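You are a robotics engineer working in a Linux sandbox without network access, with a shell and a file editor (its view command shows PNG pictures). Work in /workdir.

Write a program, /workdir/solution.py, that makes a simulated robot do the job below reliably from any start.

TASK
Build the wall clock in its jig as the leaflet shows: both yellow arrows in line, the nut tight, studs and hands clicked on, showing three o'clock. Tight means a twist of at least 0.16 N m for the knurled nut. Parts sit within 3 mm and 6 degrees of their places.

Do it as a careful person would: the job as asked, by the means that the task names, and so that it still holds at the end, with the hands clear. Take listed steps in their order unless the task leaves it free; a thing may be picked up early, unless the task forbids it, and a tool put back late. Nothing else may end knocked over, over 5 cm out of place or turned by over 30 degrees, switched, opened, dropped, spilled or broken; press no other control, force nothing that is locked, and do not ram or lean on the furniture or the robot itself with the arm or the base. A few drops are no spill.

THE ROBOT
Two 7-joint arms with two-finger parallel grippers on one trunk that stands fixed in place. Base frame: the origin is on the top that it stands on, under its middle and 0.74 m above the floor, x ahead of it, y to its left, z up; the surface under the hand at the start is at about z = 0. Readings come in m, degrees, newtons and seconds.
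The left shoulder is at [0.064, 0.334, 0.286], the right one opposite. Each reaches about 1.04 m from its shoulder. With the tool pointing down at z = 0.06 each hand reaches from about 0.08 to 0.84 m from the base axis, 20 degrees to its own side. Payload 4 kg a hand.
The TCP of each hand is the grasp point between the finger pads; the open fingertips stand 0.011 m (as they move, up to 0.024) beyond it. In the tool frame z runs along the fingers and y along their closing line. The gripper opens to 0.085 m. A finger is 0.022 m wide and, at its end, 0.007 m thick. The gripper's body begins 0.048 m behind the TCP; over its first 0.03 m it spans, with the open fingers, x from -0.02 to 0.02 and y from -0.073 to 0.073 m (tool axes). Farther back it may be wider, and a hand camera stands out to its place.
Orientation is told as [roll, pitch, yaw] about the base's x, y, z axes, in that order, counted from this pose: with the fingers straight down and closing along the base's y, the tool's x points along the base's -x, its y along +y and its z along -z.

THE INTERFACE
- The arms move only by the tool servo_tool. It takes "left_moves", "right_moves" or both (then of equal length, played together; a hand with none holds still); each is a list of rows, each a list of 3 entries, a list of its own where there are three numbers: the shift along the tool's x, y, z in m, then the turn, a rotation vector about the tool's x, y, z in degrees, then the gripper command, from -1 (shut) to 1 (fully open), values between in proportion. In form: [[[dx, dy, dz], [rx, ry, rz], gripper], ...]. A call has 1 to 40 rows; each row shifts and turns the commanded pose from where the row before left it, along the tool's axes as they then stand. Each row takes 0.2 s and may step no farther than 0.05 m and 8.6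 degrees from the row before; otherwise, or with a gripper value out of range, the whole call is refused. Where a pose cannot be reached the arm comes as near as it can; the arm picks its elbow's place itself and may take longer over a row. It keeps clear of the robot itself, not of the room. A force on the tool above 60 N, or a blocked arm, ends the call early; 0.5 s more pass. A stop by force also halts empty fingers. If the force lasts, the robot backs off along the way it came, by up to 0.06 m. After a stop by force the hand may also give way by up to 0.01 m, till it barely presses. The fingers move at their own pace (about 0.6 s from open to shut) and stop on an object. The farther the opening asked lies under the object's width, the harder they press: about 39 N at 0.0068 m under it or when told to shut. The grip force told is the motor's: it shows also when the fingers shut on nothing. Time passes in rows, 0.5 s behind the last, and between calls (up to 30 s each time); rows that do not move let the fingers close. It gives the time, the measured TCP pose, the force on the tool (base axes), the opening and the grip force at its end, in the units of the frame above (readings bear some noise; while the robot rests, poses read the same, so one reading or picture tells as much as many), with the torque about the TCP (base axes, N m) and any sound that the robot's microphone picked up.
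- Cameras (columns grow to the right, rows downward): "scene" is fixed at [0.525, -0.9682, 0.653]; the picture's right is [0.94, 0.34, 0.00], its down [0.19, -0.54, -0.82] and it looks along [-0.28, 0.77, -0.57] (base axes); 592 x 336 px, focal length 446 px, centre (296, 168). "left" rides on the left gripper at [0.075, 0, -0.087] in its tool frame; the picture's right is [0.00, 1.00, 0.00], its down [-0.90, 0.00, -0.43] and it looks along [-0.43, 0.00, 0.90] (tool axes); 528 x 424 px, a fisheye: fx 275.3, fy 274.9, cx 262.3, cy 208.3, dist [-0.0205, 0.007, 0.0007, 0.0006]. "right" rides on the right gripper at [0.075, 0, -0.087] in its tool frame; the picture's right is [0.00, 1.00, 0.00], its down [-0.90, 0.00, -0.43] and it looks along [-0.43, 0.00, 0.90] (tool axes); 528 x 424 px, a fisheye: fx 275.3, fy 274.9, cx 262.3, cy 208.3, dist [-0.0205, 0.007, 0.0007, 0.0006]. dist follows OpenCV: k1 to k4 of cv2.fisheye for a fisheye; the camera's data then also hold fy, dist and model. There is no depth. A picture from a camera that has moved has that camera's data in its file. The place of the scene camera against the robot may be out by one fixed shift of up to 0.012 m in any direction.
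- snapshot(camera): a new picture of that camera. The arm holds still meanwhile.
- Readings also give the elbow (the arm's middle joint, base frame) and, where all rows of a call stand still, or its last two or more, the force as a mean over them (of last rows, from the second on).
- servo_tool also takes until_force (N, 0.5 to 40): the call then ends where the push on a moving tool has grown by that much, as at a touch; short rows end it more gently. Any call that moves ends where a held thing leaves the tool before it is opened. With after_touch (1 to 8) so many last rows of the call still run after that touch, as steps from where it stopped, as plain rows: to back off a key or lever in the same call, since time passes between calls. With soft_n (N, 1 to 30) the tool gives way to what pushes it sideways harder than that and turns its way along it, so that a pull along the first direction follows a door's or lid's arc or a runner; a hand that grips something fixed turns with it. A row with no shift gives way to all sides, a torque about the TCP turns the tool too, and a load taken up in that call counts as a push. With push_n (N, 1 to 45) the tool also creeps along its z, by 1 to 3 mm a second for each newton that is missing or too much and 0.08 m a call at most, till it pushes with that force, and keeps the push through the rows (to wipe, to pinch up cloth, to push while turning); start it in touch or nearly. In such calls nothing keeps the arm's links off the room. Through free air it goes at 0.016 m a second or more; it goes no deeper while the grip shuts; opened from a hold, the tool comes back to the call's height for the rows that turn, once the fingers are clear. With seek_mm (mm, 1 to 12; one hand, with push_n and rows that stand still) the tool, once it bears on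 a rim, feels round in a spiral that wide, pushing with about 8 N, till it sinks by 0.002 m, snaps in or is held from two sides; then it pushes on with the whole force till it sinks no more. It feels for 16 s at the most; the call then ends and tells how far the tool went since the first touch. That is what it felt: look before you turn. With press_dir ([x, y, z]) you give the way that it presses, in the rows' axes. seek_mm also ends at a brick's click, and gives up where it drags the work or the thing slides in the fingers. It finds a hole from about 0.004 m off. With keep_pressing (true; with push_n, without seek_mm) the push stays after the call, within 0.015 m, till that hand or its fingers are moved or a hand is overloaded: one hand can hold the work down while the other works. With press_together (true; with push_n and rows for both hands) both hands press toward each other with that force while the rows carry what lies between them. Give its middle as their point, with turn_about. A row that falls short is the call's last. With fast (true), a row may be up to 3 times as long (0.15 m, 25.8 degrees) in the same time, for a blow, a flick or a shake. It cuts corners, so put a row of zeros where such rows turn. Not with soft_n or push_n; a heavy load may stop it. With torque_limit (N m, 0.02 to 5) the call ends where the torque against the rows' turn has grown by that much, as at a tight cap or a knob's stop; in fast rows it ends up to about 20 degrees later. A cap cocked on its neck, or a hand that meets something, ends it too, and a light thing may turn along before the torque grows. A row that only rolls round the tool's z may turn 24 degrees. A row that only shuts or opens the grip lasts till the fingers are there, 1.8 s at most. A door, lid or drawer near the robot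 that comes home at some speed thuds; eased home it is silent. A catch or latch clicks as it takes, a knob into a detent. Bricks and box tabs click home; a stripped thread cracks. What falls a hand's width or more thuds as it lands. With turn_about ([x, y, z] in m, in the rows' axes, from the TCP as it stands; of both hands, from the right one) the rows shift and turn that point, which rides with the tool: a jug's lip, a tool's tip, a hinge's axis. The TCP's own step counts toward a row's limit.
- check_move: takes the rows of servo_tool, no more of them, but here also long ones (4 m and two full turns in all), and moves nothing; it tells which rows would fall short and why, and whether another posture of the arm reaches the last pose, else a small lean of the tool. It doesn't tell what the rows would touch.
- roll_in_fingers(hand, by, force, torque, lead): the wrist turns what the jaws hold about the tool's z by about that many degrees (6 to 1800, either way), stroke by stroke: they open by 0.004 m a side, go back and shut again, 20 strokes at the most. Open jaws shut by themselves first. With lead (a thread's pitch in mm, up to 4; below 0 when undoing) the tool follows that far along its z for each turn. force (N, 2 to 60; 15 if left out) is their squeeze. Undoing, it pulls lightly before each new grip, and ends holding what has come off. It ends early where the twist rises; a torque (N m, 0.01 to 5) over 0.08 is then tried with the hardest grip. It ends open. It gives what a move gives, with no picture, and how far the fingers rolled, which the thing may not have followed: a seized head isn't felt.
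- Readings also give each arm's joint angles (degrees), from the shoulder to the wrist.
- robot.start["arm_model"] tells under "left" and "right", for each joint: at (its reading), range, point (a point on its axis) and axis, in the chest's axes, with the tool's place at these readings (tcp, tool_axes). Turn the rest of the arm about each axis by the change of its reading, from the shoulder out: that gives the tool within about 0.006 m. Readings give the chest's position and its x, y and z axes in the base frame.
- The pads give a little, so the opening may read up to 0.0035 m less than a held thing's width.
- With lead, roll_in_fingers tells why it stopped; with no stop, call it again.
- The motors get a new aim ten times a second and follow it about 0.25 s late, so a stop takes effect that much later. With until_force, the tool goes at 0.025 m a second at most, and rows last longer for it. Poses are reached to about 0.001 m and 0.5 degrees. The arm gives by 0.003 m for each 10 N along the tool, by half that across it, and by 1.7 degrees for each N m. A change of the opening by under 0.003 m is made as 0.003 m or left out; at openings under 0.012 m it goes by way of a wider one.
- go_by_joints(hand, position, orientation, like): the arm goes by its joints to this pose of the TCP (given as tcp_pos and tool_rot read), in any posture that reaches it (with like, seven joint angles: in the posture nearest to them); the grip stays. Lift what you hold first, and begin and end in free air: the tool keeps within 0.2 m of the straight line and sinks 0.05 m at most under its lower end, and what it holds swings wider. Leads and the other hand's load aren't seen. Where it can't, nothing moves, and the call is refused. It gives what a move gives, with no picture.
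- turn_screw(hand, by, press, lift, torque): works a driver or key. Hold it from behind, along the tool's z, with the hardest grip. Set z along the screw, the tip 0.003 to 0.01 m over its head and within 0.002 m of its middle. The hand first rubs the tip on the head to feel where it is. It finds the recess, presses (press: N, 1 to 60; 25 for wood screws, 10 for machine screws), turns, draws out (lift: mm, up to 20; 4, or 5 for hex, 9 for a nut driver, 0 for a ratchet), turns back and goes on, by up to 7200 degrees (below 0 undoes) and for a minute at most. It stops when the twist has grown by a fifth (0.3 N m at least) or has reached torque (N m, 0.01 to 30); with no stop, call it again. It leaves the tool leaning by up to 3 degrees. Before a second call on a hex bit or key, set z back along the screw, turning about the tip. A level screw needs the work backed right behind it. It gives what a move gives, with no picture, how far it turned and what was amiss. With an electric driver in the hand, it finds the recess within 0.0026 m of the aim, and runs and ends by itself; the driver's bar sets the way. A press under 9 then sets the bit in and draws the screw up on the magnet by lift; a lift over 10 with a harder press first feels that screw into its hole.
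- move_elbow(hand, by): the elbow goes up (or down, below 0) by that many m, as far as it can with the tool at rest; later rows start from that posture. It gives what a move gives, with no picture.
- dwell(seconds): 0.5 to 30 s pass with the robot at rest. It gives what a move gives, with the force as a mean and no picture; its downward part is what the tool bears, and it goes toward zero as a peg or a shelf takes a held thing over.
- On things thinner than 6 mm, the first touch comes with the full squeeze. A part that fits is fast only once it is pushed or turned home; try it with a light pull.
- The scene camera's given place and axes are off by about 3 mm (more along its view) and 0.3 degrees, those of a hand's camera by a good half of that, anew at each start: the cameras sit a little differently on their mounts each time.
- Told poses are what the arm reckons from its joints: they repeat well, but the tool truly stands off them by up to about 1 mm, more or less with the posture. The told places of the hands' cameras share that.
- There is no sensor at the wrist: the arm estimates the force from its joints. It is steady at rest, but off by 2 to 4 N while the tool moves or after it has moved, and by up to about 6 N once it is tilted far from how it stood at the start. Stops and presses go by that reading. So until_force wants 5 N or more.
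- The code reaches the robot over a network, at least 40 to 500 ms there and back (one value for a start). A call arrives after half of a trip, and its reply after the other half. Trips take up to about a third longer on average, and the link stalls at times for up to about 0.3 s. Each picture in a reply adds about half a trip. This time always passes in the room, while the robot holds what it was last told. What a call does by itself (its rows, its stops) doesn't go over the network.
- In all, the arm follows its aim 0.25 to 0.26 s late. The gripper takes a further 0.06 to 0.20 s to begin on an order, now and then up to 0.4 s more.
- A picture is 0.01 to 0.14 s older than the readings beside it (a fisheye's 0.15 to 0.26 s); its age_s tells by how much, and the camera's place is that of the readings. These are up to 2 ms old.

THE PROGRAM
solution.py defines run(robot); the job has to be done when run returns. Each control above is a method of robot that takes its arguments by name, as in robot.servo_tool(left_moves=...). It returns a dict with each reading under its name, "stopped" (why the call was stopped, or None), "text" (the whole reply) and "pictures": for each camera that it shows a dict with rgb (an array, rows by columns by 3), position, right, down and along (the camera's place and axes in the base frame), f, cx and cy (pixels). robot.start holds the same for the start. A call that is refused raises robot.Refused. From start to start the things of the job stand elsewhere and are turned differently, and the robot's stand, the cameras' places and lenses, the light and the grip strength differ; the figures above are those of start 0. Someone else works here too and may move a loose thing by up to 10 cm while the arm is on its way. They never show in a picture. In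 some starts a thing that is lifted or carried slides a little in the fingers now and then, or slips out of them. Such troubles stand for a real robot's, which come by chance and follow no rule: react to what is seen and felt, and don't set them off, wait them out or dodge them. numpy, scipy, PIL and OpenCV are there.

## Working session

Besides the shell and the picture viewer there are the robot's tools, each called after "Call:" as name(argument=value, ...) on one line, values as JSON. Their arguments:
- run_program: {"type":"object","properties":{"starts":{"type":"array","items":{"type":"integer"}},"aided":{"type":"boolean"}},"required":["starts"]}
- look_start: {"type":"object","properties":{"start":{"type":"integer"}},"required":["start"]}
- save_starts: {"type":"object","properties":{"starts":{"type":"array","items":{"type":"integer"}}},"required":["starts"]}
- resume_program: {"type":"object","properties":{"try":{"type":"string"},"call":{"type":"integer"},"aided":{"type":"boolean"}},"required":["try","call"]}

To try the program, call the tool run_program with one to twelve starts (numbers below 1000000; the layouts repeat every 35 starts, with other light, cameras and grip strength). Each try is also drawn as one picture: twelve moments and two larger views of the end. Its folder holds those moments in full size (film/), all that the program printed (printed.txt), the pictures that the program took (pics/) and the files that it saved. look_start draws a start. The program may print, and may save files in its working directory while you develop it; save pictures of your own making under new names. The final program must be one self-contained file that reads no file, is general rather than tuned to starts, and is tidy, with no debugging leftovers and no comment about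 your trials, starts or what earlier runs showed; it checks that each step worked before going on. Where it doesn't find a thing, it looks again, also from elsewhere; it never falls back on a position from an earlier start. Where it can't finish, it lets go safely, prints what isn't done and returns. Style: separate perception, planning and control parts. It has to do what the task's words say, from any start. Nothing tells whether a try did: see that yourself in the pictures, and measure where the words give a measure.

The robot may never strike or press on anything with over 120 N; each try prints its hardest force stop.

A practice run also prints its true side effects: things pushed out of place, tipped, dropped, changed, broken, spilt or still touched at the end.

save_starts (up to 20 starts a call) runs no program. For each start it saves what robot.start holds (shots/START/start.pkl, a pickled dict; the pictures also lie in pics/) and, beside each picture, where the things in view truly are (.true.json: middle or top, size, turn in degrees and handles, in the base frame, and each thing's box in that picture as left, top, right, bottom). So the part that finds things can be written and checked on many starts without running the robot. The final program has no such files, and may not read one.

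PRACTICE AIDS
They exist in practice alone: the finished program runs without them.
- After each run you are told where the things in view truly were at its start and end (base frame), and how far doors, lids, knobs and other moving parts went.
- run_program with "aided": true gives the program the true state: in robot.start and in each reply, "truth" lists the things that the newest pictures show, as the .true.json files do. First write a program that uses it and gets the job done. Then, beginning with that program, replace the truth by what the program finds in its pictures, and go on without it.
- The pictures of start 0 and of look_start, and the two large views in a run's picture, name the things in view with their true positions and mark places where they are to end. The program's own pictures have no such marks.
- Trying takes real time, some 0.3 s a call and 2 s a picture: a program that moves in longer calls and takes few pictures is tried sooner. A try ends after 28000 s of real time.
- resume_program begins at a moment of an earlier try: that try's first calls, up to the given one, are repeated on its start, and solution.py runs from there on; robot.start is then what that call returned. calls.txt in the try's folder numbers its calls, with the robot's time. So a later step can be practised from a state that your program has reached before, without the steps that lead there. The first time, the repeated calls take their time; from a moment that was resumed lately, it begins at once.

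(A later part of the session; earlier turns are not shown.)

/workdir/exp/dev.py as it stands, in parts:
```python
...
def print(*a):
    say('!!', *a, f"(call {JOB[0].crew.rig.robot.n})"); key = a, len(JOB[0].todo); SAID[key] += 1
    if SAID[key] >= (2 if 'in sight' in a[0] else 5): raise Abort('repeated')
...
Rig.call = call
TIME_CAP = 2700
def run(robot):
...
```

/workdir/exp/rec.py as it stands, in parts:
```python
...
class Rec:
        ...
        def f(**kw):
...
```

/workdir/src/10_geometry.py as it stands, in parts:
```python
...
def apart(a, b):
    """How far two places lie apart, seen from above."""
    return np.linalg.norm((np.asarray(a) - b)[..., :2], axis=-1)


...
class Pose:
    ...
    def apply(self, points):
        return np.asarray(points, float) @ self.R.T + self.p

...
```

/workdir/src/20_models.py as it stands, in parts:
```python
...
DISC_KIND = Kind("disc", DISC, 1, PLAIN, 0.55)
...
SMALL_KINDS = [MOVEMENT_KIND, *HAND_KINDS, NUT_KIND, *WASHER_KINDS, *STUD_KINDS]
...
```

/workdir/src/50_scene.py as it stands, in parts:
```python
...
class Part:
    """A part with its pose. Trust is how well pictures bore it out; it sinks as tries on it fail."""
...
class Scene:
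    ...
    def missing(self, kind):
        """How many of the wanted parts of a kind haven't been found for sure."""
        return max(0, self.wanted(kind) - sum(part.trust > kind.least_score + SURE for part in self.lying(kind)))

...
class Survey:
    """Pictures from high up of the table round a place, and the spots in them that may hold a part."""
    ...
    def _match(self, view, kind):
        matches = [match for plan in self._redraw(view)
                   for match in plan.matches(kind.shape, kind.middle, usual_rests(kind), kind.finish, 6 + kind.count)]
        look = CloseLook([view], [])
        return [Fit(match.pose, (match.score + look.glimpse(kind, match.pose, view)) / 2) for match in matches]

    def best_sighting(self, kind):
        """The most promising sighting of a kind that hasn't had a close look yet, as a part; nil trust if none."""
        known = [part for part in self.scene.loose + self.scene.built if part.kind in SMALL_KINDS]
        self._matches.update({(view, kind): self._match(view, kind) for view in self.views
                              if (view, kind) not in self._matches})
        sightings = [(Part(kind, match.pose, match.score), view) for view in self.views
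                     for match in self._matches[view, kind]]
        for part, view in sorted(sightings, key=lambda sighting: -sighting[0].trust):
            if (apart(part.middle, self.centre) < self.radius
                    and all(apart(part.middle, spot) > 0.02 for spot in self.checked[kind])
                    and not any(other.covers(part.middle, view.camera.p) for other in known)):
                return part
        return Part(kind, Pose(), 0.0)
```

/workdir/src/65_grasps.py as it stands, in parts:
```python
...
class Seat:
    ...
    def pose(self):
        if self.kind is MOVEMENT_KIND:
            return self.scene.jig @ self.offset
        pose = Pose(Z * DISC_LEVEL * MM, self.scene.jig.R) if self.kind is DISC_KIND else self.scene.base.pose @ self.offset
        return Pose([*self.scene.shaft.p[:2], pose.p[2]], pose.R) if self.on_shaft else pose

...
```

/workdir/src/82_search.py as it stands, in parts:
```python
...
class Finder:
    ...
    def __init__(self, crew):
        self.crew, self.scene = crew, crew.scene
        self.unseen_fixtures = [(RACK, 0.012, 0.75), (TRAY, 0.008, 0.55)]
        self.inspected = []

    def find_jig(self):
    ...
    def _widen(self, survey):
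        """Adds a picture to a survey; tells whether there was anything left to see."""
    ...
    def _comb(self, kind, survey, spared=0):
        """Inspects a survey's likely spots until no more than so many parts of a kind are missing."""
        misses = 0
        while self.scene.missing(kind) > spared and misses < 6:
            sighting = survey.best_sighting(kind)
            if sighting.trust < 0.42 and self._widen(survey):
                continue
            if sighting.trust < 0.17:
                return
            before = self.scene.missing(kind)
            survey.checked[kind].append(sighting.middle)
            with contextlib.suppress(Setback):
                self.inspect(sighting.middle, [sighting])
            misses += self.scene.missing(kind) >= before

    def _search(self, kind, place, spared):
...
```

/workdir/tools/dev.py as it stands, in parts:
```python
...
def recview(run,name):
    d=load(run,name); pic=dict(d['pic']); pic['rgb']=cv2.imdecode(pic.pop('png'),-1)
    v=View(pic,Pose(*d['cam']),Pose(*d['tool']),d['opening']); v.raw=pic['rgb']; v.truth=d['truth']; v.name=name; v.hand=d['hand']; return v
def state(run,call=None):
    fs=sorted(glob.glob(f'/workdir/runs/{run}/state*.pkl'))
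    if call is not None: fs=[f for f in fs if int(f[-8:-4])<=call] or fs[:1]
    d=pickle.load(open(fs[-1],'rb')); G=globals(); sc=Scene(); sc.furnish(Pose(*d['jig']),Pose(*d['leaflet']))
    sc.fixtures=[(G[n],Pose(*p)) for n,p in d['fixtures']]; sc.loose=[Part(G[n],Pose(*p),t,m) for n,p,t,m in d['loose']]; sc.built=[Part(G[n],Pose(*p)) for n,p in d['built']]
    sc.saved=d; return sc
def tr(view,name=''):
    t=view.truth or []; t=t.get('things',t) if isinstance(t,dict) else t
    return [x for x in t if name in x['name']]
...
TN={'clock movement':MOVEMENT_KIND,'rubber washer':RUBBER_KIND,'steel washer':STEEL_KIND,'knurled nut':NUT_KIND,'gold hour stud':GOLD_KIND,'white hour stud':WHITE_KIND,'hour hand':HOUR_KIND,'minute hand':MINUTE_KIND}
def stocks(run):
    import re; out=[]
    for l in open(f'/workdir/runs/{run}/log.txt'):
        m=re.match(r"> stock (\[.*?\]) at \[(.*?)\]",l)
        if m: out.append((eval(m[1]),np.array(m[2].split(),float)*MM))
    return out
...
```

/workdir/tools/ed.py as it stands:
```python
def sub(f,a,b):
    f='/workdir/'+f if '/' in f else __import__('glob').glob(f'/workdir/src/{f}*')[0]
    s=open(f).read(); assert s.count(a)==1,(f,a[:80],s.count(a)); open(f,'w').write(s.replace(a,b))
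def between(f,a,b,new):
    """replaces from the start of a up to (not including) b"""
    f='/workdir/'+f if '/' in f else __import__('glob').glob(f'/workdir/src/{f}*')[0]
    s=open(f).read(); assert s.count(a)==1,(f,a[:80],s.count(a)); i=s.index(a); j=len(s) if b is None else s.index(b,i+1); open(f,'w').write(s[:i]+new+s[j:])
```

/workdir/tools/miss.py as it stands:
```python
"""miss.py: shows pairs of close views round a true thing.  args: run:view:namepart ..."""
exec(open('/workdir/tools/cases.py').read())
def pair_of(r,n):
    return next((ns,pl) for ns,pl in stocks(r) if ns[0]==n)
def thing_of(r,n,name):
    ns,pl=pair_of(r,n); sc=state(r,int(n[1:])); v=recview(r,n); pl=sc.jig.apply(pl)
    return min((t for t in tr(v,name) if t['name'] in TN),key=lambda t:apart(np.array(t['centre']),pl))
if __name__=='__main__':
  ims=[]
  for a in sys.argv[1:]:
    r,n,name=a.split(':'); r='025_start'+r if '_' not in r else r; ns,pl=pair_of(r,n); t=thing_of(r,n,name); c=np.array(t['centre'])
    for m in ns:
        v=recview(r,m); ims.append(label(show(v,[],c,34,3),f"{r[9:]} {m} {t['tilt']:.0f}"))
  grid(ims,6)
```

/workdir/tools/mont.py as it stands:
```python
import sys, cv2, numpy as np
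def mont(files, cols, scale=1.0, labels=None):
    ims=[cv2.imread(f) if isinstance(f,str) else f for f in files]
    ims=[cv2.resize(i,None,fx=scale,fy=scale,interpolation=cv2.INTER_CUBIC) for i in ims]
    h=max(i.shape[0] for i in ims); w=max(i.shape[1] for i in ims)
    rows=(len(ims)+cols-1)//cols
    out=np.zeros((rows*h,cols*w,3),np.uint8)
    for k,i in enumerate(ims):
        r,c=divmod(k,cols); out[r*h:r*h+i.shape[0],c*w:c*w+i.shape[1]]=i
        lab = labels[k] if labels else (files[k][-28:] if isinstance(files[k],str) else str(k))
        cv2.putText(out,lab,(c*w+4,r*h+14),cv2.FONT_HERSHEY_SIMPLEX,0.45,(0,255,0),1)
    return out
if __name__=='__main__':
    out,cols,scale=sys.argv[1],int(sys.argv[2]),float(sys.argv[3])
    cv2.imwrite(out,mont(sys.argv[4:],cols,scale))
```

```bash
cd /workdir && cat tools/dev.py && cat tools/stock.py && ls runs | tail -15 && cat exp/rec.py
```

```text
import glob, pickle, sys, json, time
for f in sorted(glob.glob('/workdir/src/[1-6]*.py')): exec(compile(open(f).read(),f,'exec'))
sys.path.insert(0,'/workdir/tools')
from mont import mont
np.set_printoptions(suppress=True,linewidth=160)
def load(run,name): return pickle.load(open(f'/workdir/runs/{run}/{name}.pkl','rb'))
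def start(s): return pickle.load(open(f'/workdir/shots/{s}/start.pkl','rb'))
M0=Pose(MOUNT.p+np.array([-0.72,-0.41,-0.6])*MM, MOUNT.R@turn([0.27,-0.146,-0.04],0.31).T)
def oldview(run,name,mount=None):
    d=load(run,name); h=d['cam']
    T=Pose(d[h+'_tcp_pos'],Rotation.from_euler('xyz',d[h+'_tool_rot'],degrees=True).as_matrix()@DOWN)
    v=View(d['pic'],T@(mount or M0),T,d[h+'_width']); v.raw=d['pic']['rgb']; return v
def show(view,items=(),ctr=None,n=40,k=6,gamma=0.8,edges=True):
    """crop round 3D point ctr with outlines of (shape,pose)"""
    im=(getattr(view,'raw',None)/255. if hasattr(view,'raw') else view.rgb)[...,::-1]
    im=(255*np.clip(im/max(0.4,np.percentile(im,99.5)),0,1)**gamma).astype(np.uint8)
    if ctr is None: x0=y0=0
    else:
        u=view.project(np.asarray(ctr,float)); x0,y0=int(np.clip(u[0],0,im.shape[1]))-n,int(np.clip(u[1],0,im.shape[0]))-n
        im=cv2.copyMakeBorder(im,n,n,n,n,0)[y0+n:y0+3*n,x0+n:x0+3*n]
    im=cv2.resize(im,None,fx=k,fy=k,interpolation=cv2.INTER_CUBIC)
    for it in items:
        e=Edges(view,it[0],it[1],1.5,tint=it[2] if len(it)>2 else None)
        if len(e.points)==0: continue
        for p,a in zip(e.pixels,e.agreement()):
            q=(p-(x0,y0)+0.5)*k-0.5
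            cv2.circle(im,(int(round(q[0])),int(round(q[1]))),1 if k>=2 else 0,(0,255,0) if a>0.4 else (255,0,255),-1)
    return im
def tri(views,pix):
    A=np.zeros((3,3)); b=np.zeros(3)
    for v,u in zip(views,pix):
        d=v.ray(np.array(u,float)); M=np.eye(3)-np.outer(d,d); A+=M; b+=M@v.camera.p
    return np.linalg.solve(A,b)
def measure(make,x0,views,sig=None,reaches=(4,3,2,1.5,1.5,1.5),tint=None):
    """make(x)->list of (shape,pose); fits parameters x by edges (sample counts must not change for small steps)"""
    x=np.array(x0,float); sig=np.full(len(x),3.0) if sig is None else np.array(sig,float)
    for reach in reaches:
        H=np.diag(sig**-2.0); g=-(x-x0)/sig**2; base=make(x); alt=[make(x+np.eye(len(x))[i]*1e-4) for i in range(len(x))]
        for j,(sh,po) in enumerate(base):
            W=po.apply(sh.points); dW=np.array([(a[j][1].apply(a[j][0].points)-W)/1e-4 if len(a[j][0].points)==len(W) else W*0 for a in alt])
            for v in views:
                e=Edges(v,sh,po,reach,[b for i,b in enumerate(base) if i!=j],tint)
                if not len(e.points): continue
                idx=np.argmin(((e.points[:,None]-W[None])**2).sum(-1),1)
                J=np.einsum('pnk,nk->np',dW[:,idx],e.gradient); w=e.weights(0.6*reach)
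                H+=J.T@(J*w[:,None]); g+=J.T@(w*e.offsets)
        x+=np.linalg.solve(H,g)
    return x
def labview(run,name):
    d=load(run,name); v=View(d['pic'],Pose(*d['cam']),Pose(*d['tool']),d['opening']); v.raw=d['pic']['rgb']; return v
def recview(run,name):
    d=load(run,name); pic=dict(d['pic']); pic['rgb']=cv2.imdecode(pic.pop('png'),-1)
    v=View(pic,Pose(*d['cam']),Pose(*d['tool']),d['opening']); v.raw=pic['rgb']; v.truth=d['truth']; v.name=name; v.hand=d['hand']; return v
def state(run,call=None):
    fs=sorted(glob.glob(f'/workdir/runs/{run}/state*.pkl'))
    if call is not None: fs=[f for f in fs if int(f[-8:-4])<=call] or fs[:1]
    d=pickle.load(open(fs[-1],'rb')); G=globals(); sc=Scene(); sc.furnish(Pose(*d['jig']),Pose(*d['leaflet']))
    sc.fixtures=[(G[n],Pose(*p)) for n,p in d['fixtures']]; sc.loose=[Part(G[n],Pose(*p),t,m) for n,p,t,m in d['loose']]; sc.built=[Part(G[n],Pose(*p)) for n,p in d['built']]
    sc.saved=d; return sc
def tr(view,name=''):
    t=view.truth or []; t=t.get('things',t) if isinstance(t,dict) else t
    return [x for x in t if name in x['name']]
def grid(ims,cols,path='/workdir/v/a.png'):
    h=max(i.shape[0] for i in ims); w=max(i.shape[1] for i in ims); rows=(len(ims)+cols-1)//cols; out=np.zeros((rows*h,cols*w,3),np.uint8)
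    for n,i in enumerate(ims): out[n//cols*h:n//cols*h+i.shape[0],n%cols*w:n%cols*w+i.shape[1]]=i
    cv2.imwrite(path,out)
def label(im,t): cv2.putText(im,t,(4,14),0,0.45,(0,255,255),1); return im
TN={'clock movement':MOVEMENT_KIND,'rubber washer':RUBBER_KIND,'steel washer':STEEL_KIND,'knurled nut':NUT_KIND,'gold hour stud':GOLD_KIND,'white hour stud':WHITE_KIND,'hour hand':HOUR_KIND,'minute hand':MINUTE_KIND}
def stocks(run):
    import re; out=[]
    for l in open(f'/workdir/runs/{run}/log.txt'):
        m=re.match(r"> stock (\[.*?\]) at \[(.*?)\]",l)
        if m: out.append((eval(m[1]),np.array(m[2].split(),float)*MM))
    return out
def crew_of(run,call):
    """a Crew standing as it did at the checkpoint before a call (for planning only)"""
    G=globals()
    if 'Crew' not in G:
        for f in sorted(glob.glob('/workdir/src/[7-9]*.py')): exec(compile(open(f).read(),f,'exec'),G)
    sc=state(run,call); st=dict(start(int(run.split('start')[1])%35))
    class R: start=st
    cr=Crew(Rig(R),sc)
    import re; qs=dict(zip('lr',sc.saved['joints']))
    for l in open(f'/workdir/runs/{run}/log.txt'):
        m=re.match(r'  #(\d+) ',l)
        if m and sc.saved['call']<int(m[1])<=call:
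            for h,w,q in re.findall(r' ([lr]) n=\d+ .*?w=([\d.]+) .*?q=\[(.*?)\]',l): qs[h]=np.array(q.split(),float); cr.rig.readings[{'l':'left','r':'right'}[h]+'_width']=float(w)
    for a,q,m in zip((cr.left,cr.right),qs.values(),sc.saved['mounts']):
        T=a.chain.forward(q)[0]; a.mount=Pose(*m)
        cr.rig.readings.update({a.hand+'_joint angles':q,a.hand+'_tcp_pos':T.p,a.hand+'_tool_rot':Rotation.from_matrix(T.R@DOWN).as_euler('xyz',degrees=True)})
        if a.hand in sc.saved['parked']: cr.parked.add(a)
        if a.hand==sc.saved['active']: cr.active=a
    return cr
def who(points,bodies,radius=0):
    names={id(v):k for k,v in globals().items() if isinstance(v,Shape)}
    return [names.get(id(b[0]),n) for n,b in enumerate(bodies) if touches(points,[b],radius)]
def why(cr,part,goal,spare=0.006,n=8):
    pl=GraspPlanner(cr); part.pose=tidy_pose(part.kind,part.pose); gs=sorted(pl._grasps(part,goal,spare),key=lambda g:g[0]); print(len(gs),'grasps')
    for arm in cr.arms():
        m=cr.planner(arm,but=part); res=collections.Counter()
        for c,g in gs:
            T=part.pose@g.tool; hit=set().union(*[who(p.apply(g.probes),m.bodies+[m.column]) for p in (T,backed(T,.02),backed(T,.045),T.raised(LIFT))])
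            if hit: res['hand '+str(hit)]+=1; continue
            qs=list(arm.chain.postures(backed(T,STAND_OFF)))
            if not qs: res['no posture']+=1; continue
            q=m.posture_for(backed(T,STAND_OFF),[T,T.raised(LIFT)])
            if q is None: res['links '+str(who(arm.chain.limbs(qs[0])[1],m.bodies,m.LINK_RADIUS+.008))]+=1; continue
            res['ok' if any(pl.landings(m,goal,g,q)) else 'no landing']+=1
        print(arm.hand,res.most_common(n),'bodies',len(m.bodies))
def escape(cr,arm,q=None):
    m=cr.mover(arm); q=arm.joints if q is None else q; T,l=arm.chain.limbs(q)
    print(arm.hand,np.round(q),'at',np.round(T.p*1000),'lean %.0f'%angle_between(T.axis,-Z),'links',who(l,m.bodies,m.LINK_RADIUS),who(l,m.bodies,m.LINK_RADIUS+.008),'hand',who(T.apply(m.probes),m.bodies+[m.column]),who(T.apply(m.probes),m.bodies+[m.column],0.008))
    for h in (0.02,0.05,0.1,0.2,0.3):
        t=arm.chain.follow(q,[T.raised(h)])
        if t is None: print('   up',h,'no follow'); break
        T2,l2=arm.chain.limbs(t[-1]); print('   up',h,who(l2,m.bodies,m.LINK_RADIUS),who(T2.apply(m.probes),m.bodies+[m.column],0.008))
exec(open('/workdir/tools/miss.py').read().split("if __name__")[0])
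for a in sys.argv[1:]:
    r,n,name=a.split(':'); r='025_start'+r if '_' not in r else r; ns,pl=pair_of(r,n); t=thing_of(r,n,name); c=np.array(t['centre']); kind=TN[t['name']]
    sc=state(r,int(n[1:])); vs=[recview(r,m) for m in ns]; place=sc.jig.apply(pl); sc.loose=[p for p in sc.loose if p.kind is DISC_KIND]; t0=time.time()
    R=np.eye(3) if kind.spins else turn(Z,t['yaw']+90); sc.take_stock(vs,place,0.05,[Part(kind,Pose(place-R@kind.middle,R))] if apart(place,c)<0.012 else [])
    print(a,'tilt',t['tilt'],'%.1fs'%(time.time()-t0),[f'{p.kind.name} {apart(p.middle,c)*1000:.0f}mm t{p.pose.tilt:.0f} {p.trust:.2f}' for p in sc.loose if p.kind is not DISC_KIND])
023_start7
023_start9
024_start0
025_start0
025_start1
025_start12
025_start13
025_start16
025_start18
025_start2
025_start23
025_start3
025_start6
025_start7
025_start9
import pickle, time, os, traceback
np.set_printoptions(suppress=True, linewidth=200, precision=2)
LOG = open('log.txt', 'w')
def say(*a):
    LOG.write(' '.join(map(str, a)) + '\n'); LOG.flush()
class Rec:
    def __init__(s, robot):
        s.r = robot; s.Refused = robot.Refused; s.n = 0; s.start = dict(robot.start); s.truth = {}; s.last_truth = None
    def __getattr__(s, name):
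        def f(**kw):
            try: rep = getattr(s.r, name)(**kw)
            except s.r.Refused as e: say('  REFUSED', name, e); raise
            s.n += 1
            if name == 'snapshot': s.last_truth = rep.get('truth')
            hands = [h for h in ('left', 'right') if h + '_moves' in kw or kw.get('hand') == h]
            opt = {k: v for k, v in kw.items() if 'moves' not in k and k not in ('position', 'orientation', 'like', 'hand')}
            say(f"  #{s.n} {name} {opt} t={rep.get('time_s')}", *[f"{h[0]} n={len(kw.get(h+'_moves',[]))} p={np.array(rep[h+'_tcp_pos'])*1000} r={rep[h+'_tool_rot']} F={rep[h+'_wrist_force']} w={rep[h+'_width']} g={rep[h+'_gripper_force']} q={np.round(rep[h+'_joint angles']).astype(int)}" for h in hands], rep['stopped'] or '')
            extra = [l for l in rep['text'].split('\n') if not l.startswith(('left_', 'right_', 'time_s', 'chest', 'truth')) and 'joints allow' not in l]
            if name != 'snapshot' and extra: say('     TEXT', ' | '.join(extra)[:500])
            return rep
        return f
_look = Arm.look
def look(self):
    v = _look(self); rec = self.rig.robot; pic = dict(self.rig.readings['pictures'][self.hand])
    pic['png'] = cv2.imencode('.png', np.asarray(pic.pop('rgb'), np.uint8))[1]
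    v.name = f'v{rec.n:04d}'
    pickle.dump(dict(pic=pic, tool=(v.tool.p, v.tool.R), cam=(v.camera.p, v.camera.R), opening=v.opening, truth=rec.last_truth, hand=self.hand), open(v.name + '.pkl', 'wb'))
    return v
Arm.look = look
```

```bash
cd /workdir && cat src/40_finding.py
```

```text
# ======================================================================================
# Perception: finding things
# ======================================================================================

COMPASS = np.array([direction(angle) for angle in range(0, 360, 45)])


def edge_field(colour, finish, blur):
    """Edges beside a hue as complex numbers of size 0 to 1: up the tint, or with doubled angle for any step."""
    rise_y, rise_x = np.gradient(finish.tint(colour) if finish.tint else colour, axis=(0, 1))
    field = rise_x + 1j * rise_y
    if not finish.tint:
        field = (field ** 2).sum(-1)
        field /= np.sqrt(np.abs(field)) + 1e-9
    size = np.abs(field).astype(np.float32)
    field /= np.sqrt(size ** 2 + (0.7 * cv2.dilate(size, np.ones((7, 7), np.uint8))) ** 2 + 0.04 ** 2) / 1.22
    if finish.hue:
        field *= cv2.dilate(cv2.blur(finish.hue(colour).astype(np.float32), (2, 2)), np.ones((5, 5), np.uint8))
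    return cv2.GaussianBlur(np.dstack([field.real, field.imag]).astype(np.float32), (0, 0), blur)


def edge_template(inward, finish):
    """What the edge field holds on an outline with these inward normals."""
    angles = np.arctan2(inward[:, 1], inward[:, 0]) * (1 if finish.tint else 2)
    return np.c_[np.cos(angles), np.sin(angles)]


def colour_gap(first, second):
    """How different two colours look; a change of hue counts for more than one of shade."""
    shade = (first - second).mean(-1)
    return np.hypot(shade, 3.0 * np.linalg.norm(first - second - shade[..., None], axis=-1))


def correlate(field, offsets, template, low, high):
    """For the cells from low to high: how well an edge field bears out an outline at these offsets from them."""
    cells = np.round(offsets).astype(int)
    first, last = cells.min(0), cells.max(0)
    kernel = np.zeros((*(last - first + 1)[::-1], 2), np.float32)
    np.add.at(kernel, tuple((cells - first).T[::-1]), template / len(cells))
    shift = np.c_[np.eye(2), -(low + first)]
    window = cv2.warpAffine(field, shift, tuple(map(int, high - low + last - first + 1)), flags=cv2.INTER_NEAREST)
    return cv2.matchTemplate(window, kernel, cv2.TM_CCORR)


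class Plan:
    """A picture redrawn as if seen from straight above a level plane."""

    def __init__(self, view, centre, span, screens=()):
        self.view = view
        self.cell = float(np.clip(view.pixel_size(centre) * 1.1, 1 * MM, 2 * MM))
        ticks = np.arange(-span, span, self.cell)
        self.corner = centre - [span, span, 0.0]
        coarse = np.stack(np.meshgrid(centre[0] + ticks[::4], centre[1] + ticks[::4], centre[2:]), -1)[:, :, 0]
        shown = view.shows(coarse.reshape(-1, 3), screens).reshape(coarse.shape[:2]).astype(np.uint8)
        shown = cv2.resize(shown, (len(ticks), len(ticks)), interpolation=cv2.INTER_NEAREST)
        self.shown = cv2.erode(shown, np.ones((5, 5), np.uint8))
        pixels = cv2.warpAffine(view.project(coarse).astype(np.float32), 4 * np.eye(2, 3), self.shown.shape,
                                borderMode=cv2.BORDER_REPLICATE)
        self.colour = np.log(view.sample(pixels) + 0.05)

    def matches(self, shape, middle, rotations, finish=PLAIN, count=1):
        """The best places for a shape's outline from above, with the shape's given point on the plane."""
        field = edge_field(self.colour, finish, 0.8) * self.shown[..., None]
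        best, which = np.full(self.shown.shape, -1.0, np.float32), np.zeros(self.shown.shape, np.uint8)
        for number, rotation in enumerate(rotations):
            points, tangents = shape.outline(Pose(-rotation @ middle, rotation), Z * 50.0)
            keep = (np.abs(tangents[:, 2]) < 0.9) & (np.abs(points[:, 2]) < 0.012)
            score = correlate(field, points[keep, :2] / self.cell, edge_template(np.cross(Z, tangents[keep]), finish),
                              np.zeros(2), np.array(best.shape[::-1]) - 1)
            which[score > best] = number
            best = np.maximum(best, score)
        peaks = np.argwhere((best == cv2.dilate(best, np.ones((9, 9), np.uint8))) & (best > 0.1))
        peaks = sorted(map(tuple, peaks), key=lambda cell: -best[cell])[:count]
        return [Fit(Pose(self.corner + self.cell * np.r_[cell[::-1], 0.0] - rotations[which[cell]] @ middle,
                         rotations[which[cell]]), float(best[cell])) for cell in peaks]


def find_fixture(view, shape, level, screens):
    """The best place for a jig, tray or rack in a picture from high up; level is the height of its top."""
    plan = Plan(view, view.at_height(view.centre - [0, 40], level), 0.42, screens)
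    fits = [fit_outline(shape, match.pose, [view], (5, 5, 0.1), (0.1, 0.1, 4), screens=screens)
            for match in plan.matches(shape, Z * level, yaws(5), count=4)]
    return max((fit for fit in fits if view.shows(fit.pose.apply(shape.points), screens).mean() > 0.8),
               key=lambda fit: fit.score, default=Fit(Pose(), 0.0))


def find_leaflet(view, jig):
    """The best place for the white sheet that leans back behind the jig."""
    guesses = [jig @ Pose([ahead, aside, 0.0], turn(Y, LEAFLET_LEAN))
               for ahead in np.arange(0.14, 0.32, 0.02) for aside in np.arange(-0.12, 0.13, 0.03)]
    fits = [fit_outline(LEAFLET, guess, [view], (15, 20, 0.1), (0.1, 0.1, 3), jig.R, (10, 6, 3, 2), tint=whiteness)
            for guess in guesses]
    return max(fits, key=lambda fit: fit.score * fit.length)


def measure_disc(views, rough, screens=()):
    """The disc near a rough pose, turned to its yellow arrow; the score is nil if no arrow shows."""
    depth = 6 if len(views) > 1 else 0.1
    pose = fit_outline(DISC, rough, views, (8, 8, depth), (0.1, 0.1, 0.1), reaches=(10, 6, 3), screens=screens).pose
    angles = np.arange(0.0, 360.0, 2.0)
    ring = pose.apply([(ARROW_RING * direction(angle) + DISC_THICKNESS * Z) * MM for angle in angles])
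    yellow = np.zeros(len(angles))
    for view in views:
        colour = np.log(view.sample(view.project(ring)) + 0.05)
        tinge = colour[:, :2].min(1) - colour[:, 2]
        yellow = np.maximum(yellow, (tinge - max(0.0, np.median(tinge))) * view.shows(ring, screens))
    yellow = sum(np.roll(yellow, step) for step in range(-2, 3)) / 5
    if yellow.max() < 0.22:
        return Fit(pose, 0.0)
    pose = pose @ Pose.level(np.zeros(3), angles[yellow.argmax()])
    return fit_outline(DISC, pose, views, (3, 3, depth), (0.1, 0.1, 3), screens=screens)


def find_disc(view, screens):
    """The best place for the disc, on its pedestal or on the table, in a picture from high up."""
    top = Z * DISC_THICKNESS * MM
    plans = [Plan(view, view.at_height(view.centre - [0, 40], level + top[2]), 0.42, screens)
             for level in (PEDESTAL.high[2], 0.0)]
    fits = [measure_disc([view], match.pose, screens)
            for plan in plans for match in plan.matches(DISC, top, [np.eye(3)], count=2)]
    return max(fits, key=lambda fit: fit.score, default=Fit(Pose(), 0.0))


def yaws(step, rotation=np.eye(3)):
    return [turn(Z, yaw) @ rotation for yaw in np.arange(0.0, 360.0, step)]


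def usual_rests(kind):
    """The ways in which a part most often lies."""
    if kind.two_sided:
        return [np.eye(3), *(yaws(36, turn(Y, 55))[:5] if kind is STEEL_KIND else [])]
    if kind.spins:
        return [np.eye(3), *yaws(30, turn(Y, 90)), *(yaws(45, turn(Y, 45)) if kind is GOLD_KIND else [])]
    return yaws(6) + ([] if kind is MOVEMENT_KIND else yaws(6, turn(X, 90)))


def all_rests(kind, seen):
    """The ways in which a part may lie whose outline from above looks as with the given rotation."""
    if kind.spins:
        tilts = np.arange(0, 91 if kind.two_sided else 181, 15)
        return [rotation for tilt in tilts
                for rotation in yaws(360.0 / max(1, round(20 * np.sin(np.radians(tilt)))), turn(Y, tilt))]
    if kind is MOVEMENT_KIND:
        return [turn(Z, yaw) @ seen for yaw in (-4, 0, 4, 86, 90, 94, 176, 180, 184, 266, 270, 274)]
    return [turn(Z, heading(seen[:, 0]) + back + yaw) @ turn(Y, pitch) @ turn(X, roll)
            for back in (0, 180) for yaw in (-8, -4, 0, 4, 8) for pitch in (-40, -25, -12, 0, 12, 25, 40)
            for roll in (0, 45, -45, 90, -90, 180)]


def steady_variants(kind, pose):
    """The steady poses of a round part whose thickest portion lies where it does in a given pose."""
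    centre = Z * kind.shape.high[2] / 2
    rotations = [turn(Z, heading(pose.axis) + back) @ turn(Y, tilt) for tilt, back in ((0, 0), (90, 0), (90, 180), (180, 0))]
    return [Pose(pose.apply(centre) - rotation @ centre, rotation) for rotation in rotations]


class CloseLook:
    """Pictures of one place from close by, in which parts are recognised and measured."""

    def __init__(self, views, supports):
        self.views, self.supports = views, supports
        self.field = functools.lru_cache(maxsize=None)(
            lambda view, finish, blur: edge_field(np.log(view.rgb + 0.05), finish, blur))
        self.hue = functools.lru_cache(maxsize=None)(
            lambda view, finish: finish.hue(np.log(view.rgb + 0.05)).astype(np.float32))

    @staticmethod
    def _outline(view, kind, pose):
        """Points on a part's outline, their pixels, and the inward normals there."""
        points, tangents = kind.shape.outline(pose, view.camera.p)
        pixels = view.project(points)
        return points, pixels, unit(view.project(points + tangents * 1e-5) - pixels)[:, ::-1] * [1.0, -1.0]

    def judge(self, kind, pose, finish=None):
        """How well the pictures bear out a part at a pose (up to 1), and the length of its outline in sight."""
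        finish = finish or kind.finish
        findings, total = [], 0
        for view in self.views:
            points, pixels, inward = self._outline(view, kind, pose)
            shown = view.shows(points + unit(view.camera.p - points) * 2 * MM, self.supports)
            total, pixels, inward = total + len(points), pixels[shown], inward[shown]
            if not shown.any():
                return Fit(pose, 0.0)
            inside, outside = pixels + 1.7 * inward, pixels - 2.2 * inward
            agreement = (view.sample(pixels, self.field(view, finish, 0.6)) * edge_template(inward, finish)).sum(1)
            contrast = colour_gap(*(np.log(view.sample(side) + 0.05) for side in (inside, outside)))
            hue = view.sample(inside, self.hue(view, finish)) if finish.hue else np.ones(len(inside))
            findings.append(np.c_[agreement, ramp(contrast, 0.0, 0.3), hue, inward])
        findings = np.vstack(findings)
        facing = np.maximum(0.0, findings[:, 3:] @ COMPASS[:, :2].T) ** 2
        agreement, _, hue = findings[:, :3].mean(0)
        least_agreement, least_contrast = np.sort(findings[:, :2].T @ facing / (facing.sum(0) + 1.0))[:, :3].mean(1)
        score = ((agreement + least_agreement) / 2 * ramp(least_contrast, 0.3, 0.78) * ramp(hue, 0.2, 0.6)
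                 * ramp(len(findings) / total, 0.3, 0.55))
        return Fit(pose, max(0.0, float(score)), len(findings) * kind.shape.spacing / len(self.views))

    def _candidates(self, kind, spot, eye, rotations):
        """Rough poses, the best first, for a part whose middle lies near the line of sight to a spot."""
        sight = shortest_turn(Z, eye - spot)
        across = np.arange(-1.0, 1.01, 0.125) * max(0.008, 0.3 * kind.radius)
        places = spot + np.stack(np.meshgrid(across, across, np.arange(-16, 17) * MM), -1).reshape(-1, 3) @ sight.T
        scores = np.zeros((len(rotations), len(places)), np.float32)
        for view in self.views:
            field, centre = self.field(view, kind.finish, 1.0), view.project(spot)
            cells = np.round(np.clip(view.project(places), centre - 60, centre + 60)).astype(int)
            low, high = cells.min(0), cells.max(0)
            for row, rotation in zip(scores, rotations):
                _, pixels, inward = self._outline(view, kind, Pose(spot - rotation @ kind.middle, rotation))
                match = correlate(field, pixels - centre, edge_template(inward, kind.finish), low, high)
                row += match[tuple((cells - low).T[::-1])] * len(pixels) ** 0.4
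        return [Pose(places[scores[i].argmax()] - rotations[i] @ kind.middle, rotations[i])
                for i in np.argsort(-scores.max(1))]

    def refine(self, kind, pose):
        tip = 0.1 if kind.is_steady(pose.R) else 8.0
        return fit_outline(kind.shape, pose, self.views, (2, 2, 3), (tip, tip, 12), reaches=(3, 2.5, 2, 1.5, 1.5),
                           screens=self.supports, tint=kind.finish.tint).pose

    def glimpse(self, kind, pose, view):
        """How well one picture alone bears out a part near a rough pose."""
        single = copy.copy(self)
        single.views = [view]
        return single.judge(kind, single.refine(kind, pose)).score

    def likelihood(self, kind, pose):
        """From 0 to 1; low for a part that would hover, sink into something, topple or stand on its head."""
        feet = pose.apply(kind.feet)
        for shape, place in self.supports:
            feet = feet[~shape.in_hole(place.local(feet))]
        if not len(feet):
            return 0.0
        gaps = np.min([feet[:, 2]] + [shape.distance(place.local(feet)) for shape, place in self.supports], 0)
        touching = gaps < max(gaps.min(), 0.0) + 1.5 * MM
        overhang = ((feet[touching] - pose.apply(kind.shape.points.mean(0))) @ COMPASS.T).min(0).max()
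        propped = np.ptp((feet[:, 2] - gaps)[touching]) > 2.5 * MM
        rests = max(np.exp(-(gaps.min() / (3 * MM)) ** 2), 0.45 if gaps.min() > 0 else 0.1)
        steady = 1.0 if kind.is_steady(pose.R) else 0.88 if propped else 0.55
        upside_down = pose.tilt > 125 and not kind.two_sided and kind is not GOLD_KIND
        return rests * steady * (1.0 - 0.4 * ramp(overhang, 1 * MM, 3 * MM)) * (0.8 if upside_down else 1.0)

    def merit(self, kind, fit):
        """How much of the pictures a fit explains, and how likely it is."""
        return fit.score ** 3 * fit.length * self.likelihood(kind, fit.pose)

    def recognise(self, kind, rough, eye):
        """The pose of a part that best explains the pictures near a rough one, which was seen from the eye."""
        poses = self._candidates(kind, rough.apply(kind.middle), eye, all_rests(kind, rough.R))
        if self.judge(kind, self.refine(kind, poses[0])).score < 0.4 * kind.least_score:
            return Fit(rough, 0.0)
        groups = collections.defaultdict(list)
        for pose in poses:
            steady = kind.is_steady(pose.R)
            group = groups[round(pose.tilt / 45) if steady else None]
            if len(group) < (2 if steady else 4) and all(kind.turn_between(pose, other) > 25 for other in group):
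                group.append(pose)
        merit = functools.partial(self.merit, kind)
        best = max((self.judge(kind, self.refine(kind, pose)) for group in groups.values() for pose in group), key=merit)
        variants = steady_variants(kind, best.pose) if kind.spins else []
        return max([best, *(self.judge(kind, self.refine(kind, pose)) for pose in variants)], key=merit)
```

```bash
cd /workdir && cat > tools/surv.py <<'EOF'
exec(open('/workdir/tools/dev.py').read())
import re
for r in sys.argv[1:]:
    r='025_start'+r if '_' not in r else r
    sc=state(r,0); call=sc.saved['call']; sc.loose=[p for p in sc.loose if p.kind is DISC_KIND]
    close=set(n for ns,_ in stocks(r) for n in ns)
    vs=[recview(r,f[-9:-4]) for f in sorted(glob.glob(f'/workdir/runs/{r}/v*.pkl')) if int(f[-8:-4])<call]
    things={}
    for v in vs:
        for t in tr(v):
            if t['name'] in TN: things[(t['name'],tuple(np.round(t['centre'],2)))]=np.array(t['centre'])
    vs=[v for v in vs[7:] if v.name not in close and v.camera.p[2]>0.27]
    s=Survey(sc,sc.jig.p,0.56); s.views=vs; t0=time.time(); print(r,len(vs),'views')
    for kind in SMALL_KINDS:
        out=[]
        for i in range(kind.count+3):
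            p=s.best_sighting(kind); s.checked[kind].append(p.middle)
            near=min(things,key=lambda k:apart(things[k],p.middle)); d=apart(things[near],p.middle)
            out.append(f"{p.trust:.2f}"+(('*' if TN[near[0]] is kind else '('+near[0][:3]+')') if d<0.015 else ''))
        print('  ',kind.name.ljust(14),' '.join(out))
    print('   %.1fs'%(time.time()-t0))
EOF
(OMP_NUM_THREADS=1 python3 tools/surv.py 0 1 2 3 > /tmp/s1.txt 2>&1 &  OMP_NUM_THREADS=1 python3 tools/surv.py 6 7 9 18 > /tmp/s2.txt 2>&1; wait); cat /tmp/s1.txt /tmp/s2.txt
```

```text
025_start0 6 views
   movement       0.57* 0.44 0.27(rub) 0.25
   minute hand    0.64* 0.41 0.40 0.40(hou)
   hour hand      0.73(min) 0.71* 0.44 0.38
   knurled nut    0.63* 0.21(gol) 0.20(gol) 0.19(gol)
   rubber washer  0.80* 0.00 0.00 0.00
   steel washer   0.78* 0.39 0.37(gol) 0.35
   gold stud      0.66* 0.65* 0.64* 0.60* 0.40(knu) 0.17(clo) 0.06
   white stud     0.72 0.70* 0.53* 0.52 0.51(min) 0.50 0.49 0.47* 0.42(ste) 0.42* 0.41(hou)
   63.3s
025_start1 19 views
   movement       0.65* 0.28(rub) 0.27 0.26
   minute hand    0.67* 0.45 0.44 0.43(hou)
   hour hand      0.69* 0.60(min) 0.53 0.52
   knurled nut    0.64* 0.26(gol) 0.25(gol) 0.25(gol)
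   rubber washer  0.83* 0.07 0.07 0.06
   steel washer   0.72* 0.41 0.34 0.33(gol)
   gold stud      0.62* 0.60* 0.60* 0.57* 0.40(knu) 0.29 0.19(clo)
   white stud     0.61 0.61* 0.57* 0.52 0.52* 0.50* 0.47* 0.47* 0.46* 0.45* 0.42(hou)
   186.0s
025_start2 15 views
   movement       0.52* 0.49* 0.32 0.26(rub)
   minute hand    0.63* 0.42(hou) 0.37 0.36
   hour hand      0.67(min) 0.66* 0.46 0.44
   knurled nut    0.63* 0.25(gol) 0.25(gol) 0.24(gol)
   rubber washer  0.82* 0.11 0.06 0.00
   steel washer   0.73* 0.39 0.36(gol) 0.33
   gold stud      0.64* 0.49* 0.47* 0.35* 0.33(knu) 0.22(clo) 0.08
   white stud     0.70* 0.67* 0.51 0.49* 0.47(min) 0.46 0.46* 0.44* 0.43* 0.43 0.40
   132.2s
Traceback (most recent call last):
  File "/workdir/tools/surv.py", line 5, in <module>
    sc=state(r,0); call=sc.saved['call']; sc.loose=[p for p in sc.loose if p.kind is DISC_KIND]
  File "<string>", line 57, in state
IndexError: list index out of range
025_start6 12 views
   movement       0.60* 0.53* 0.26 0.25
   minute hand    0.55* 0.42 0.38 0.36(hou)
   hour hand      0.68* 0.54 0.53(min) 0.40
   knurled nut    0.64* 0.28(gol) 0.27(gol) 0.23(gol)
   rubber washer  0.81* 0.07 0.00 0.00
   steel washer   0.76* 0.40 0.39 0.37
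   gold stud      0.62* 0.61* 0.55* 0.50* 0.35(knu) 0.23(clo) 0.19
   white stud     0.64 0.63* 0.61* 0.55* 0.54* 0.48* 0.47* 0.46 0.44* 0.43 0.40
   122.4s
025_start7 12 views
   movement       0.54 0.49* 0.26 0.25
   minute hand    0.69* 0.47(hou) 0.42 0.41
   hour hand      0.66* 0.65(min) 0.57 0.50
   knurled nut    0.48* 0.26(gol) 0.22 0.21(gol)
   rubber washer  0.79* 0.07 0.07 0.05
   steel washer   0.72* 0.41 0.38 0.35
   gold stud      0.58* 0.58 0.48* 0.35* 0.31(knu) 0.21 0.17(clo)
   white stud     0.68 0.67* 0.65* 0.49* 0.48* 0.48* 0.46(min) 0.44 0.43 0.43 0.42(min)
   120.5s
025_start9 8 views
   movement       0.61* 0.27 0.25(rub) 0.22
   minute hand    0.74* 0.44 0.41 0.41(hou)
   hour hand      0.72* 0.70(min) 0.54 0.45
   knurled nut    0.66* 0.29(gol) 0.28(gol) 0.25(gol)
   rubber washer  0.82* 0.00 0.00 0.00
   steel washer   0.76* 0.45 0.42(min) 0.40
   gold stud      0.69* 0.67* 0.66* 0.45* 0.43(knu) 0.19 0.10
   white stud     0.74* 0.70* 0.69* 0.65* 0.58* 0.55 0.55* 0.54 0.50 0.47 0.46
   76.5s
025_start18 10 views
   movement       0.54* 0.40 0.23 0.20(rub)
   minute hand    0.66* 0.56(hou) 0.38 0.38
   hour hand      0.62(min) 0.60* 0.45 0.40
   knurled nut    0.40* 0.25(gol) 0.23(gol) 0.21(gol)
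   rubber washer  0.79* 0.08 0.06 0.06
   steel washer   0.69* 0.35(whi) 0.34(gol) 0.34
   gold stud      0.58* 0.57* 0.54* 0.52* 0.22(knu) 0.18(clo) 0.07
   white stud     0.58* 0.57* 0.49* 0.49 0.42 0.41 0.41* 0.40 0.39* 0.37* 0.36
   93.9s
```

```bash
cd /workdir && cat tools/ed.py && python3 - <<'EOF'
exec(open('/workdir/tools/ed.py').read())
sub('82','''            sighting = survey.best_sighting(kind)
            if sighting.trust < 0.42 and self._widen(survey):''','''            sighting = survey.best_sighting(kind, self.in_vain[kind])
            if sighting.trust < 0.45 + 0.05 * misses and self._widen(survey):''')
sub('82','''            misses += self.scene.missing(kind) >= before
''','''            if self.scene.missing(kind) >= before:
                misses += 1
                self.in_vain[kind].append(sighting.middle)
''')
sub('82','''        self.inspected = []
''','''        self.inspected, self.in_vain = [], collections.defaultdict(list)
''')
between('50','    def best_sighting(self, kind):','        for part, view in sorted(sightings','''    def best_sighting(self, kind, in_vain):
        """The most promising sighting of a kind that hasn't had a close look yet, as a part; nil trust if none.

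        Spots that have been looked at in vain before count for less.
        """
        def weighed(match):
            visits = sum(apart(match.pose.apply(kind.middle), spot) < 0.015 for spot in in_vain)
            return Part(kind, match.pose, match.score * 0.8 ** visits)

        known = [part for part in self.scene.loose + self.scene.built if part.kind in SMALL_KINDS]
        self._matches.update({(view, kind): self._match(view, kind) for view in self.views
                              if (view, kind) not in self._matches})
        sightings = [(weighed(match), view) for view in self.views for match in self._matches[view, kind]]
''')
EOF
tail -25 src/50_scene.py; sed -i 's/TIME_CAP = 2700/TIME_CAP = 3300/' exp/dev.py; sed -i 's/s.best_sighting(kind)/s.best_sighting(kind,[])/' tools/surv.py; grep -n "best_sighting" tools/*.py | head
```

```text
def sub(f,a,b):
    f='/workdir/'+f if '/' in f else __import__('glob').glob(f'/workdir/src/{f}*')[0]
    s=open(f).read(); assert s.count(a)==1,(f,a[:80],s.count(a)); open(f,'w').write(s.replace(a,b))
def between(f,a,b,new):
    """replaces from the start of a up to (not including) b"""
    f='/workdir/'+f if '/' in f else __import__('glob').glob(f'/workdir/src/{f}*')[0]
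    s=open(f).read(); assert s.count(a)==1,(f,a[:80],s.count(a)); i=s.index(a); j=len(s) if b is None else s.index(b,i+1); open(f,'w').write(s[:i]+new+s[j:])
    def _match(self, view, kind):
        matches = [match for plan in self._redraw(view)
                   for match in plan.matches(kind.shape, kind.middle, usual_rests(kind), kind.finish, 6 + kind.count)]
        look = CloseLook([view], [])
        return [Fit(match.pose, (match.score + look.glimpse(kind, match.pose, view)) / 2) for match in matches]

    def best_sighting(self, kind, in_vain):
        """The most promising sighting of a kind that hasn't had a close look yet, as a part; nil trust if none.

        Spots that have been looked at in vain before count for less.
        """
        def weighed(match):
            visits = sum(apart(match.pose.apply(kind.middle), spot) < 0.015 for spot in in_vain)
            return Part(kind, match.pose, match.score * 0.8 ** visits)

        known = [part for part in self.scene.loose + self.scene.built if part.kind in SMALL_KINDS]
        self._matches.update({(view, kind): self._match(view, kind) for view in self.views
                              if (view, kind) not in self._matches})
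        sightings = [(weighed(match), view) for view in self.views for match in self._matches[view, kind]]
        for part, view in sorted(sightings, key=lambda sighting: -sighting[0].trust):
            if (apart(part.middle, self.centre) < self.radius
                    and all(apart(part.middle, spot) > 0.02 for spot in self.checked[kind])
                    and not any(other.covers(part.middle, view.camera.p) for other in known)):
                return part
        return Part(kind, Pose(), 0.0)
tools/surv.py:17:            p=s.best_sighting(kind,[]); s.checked[kind].append(p.middle)
```

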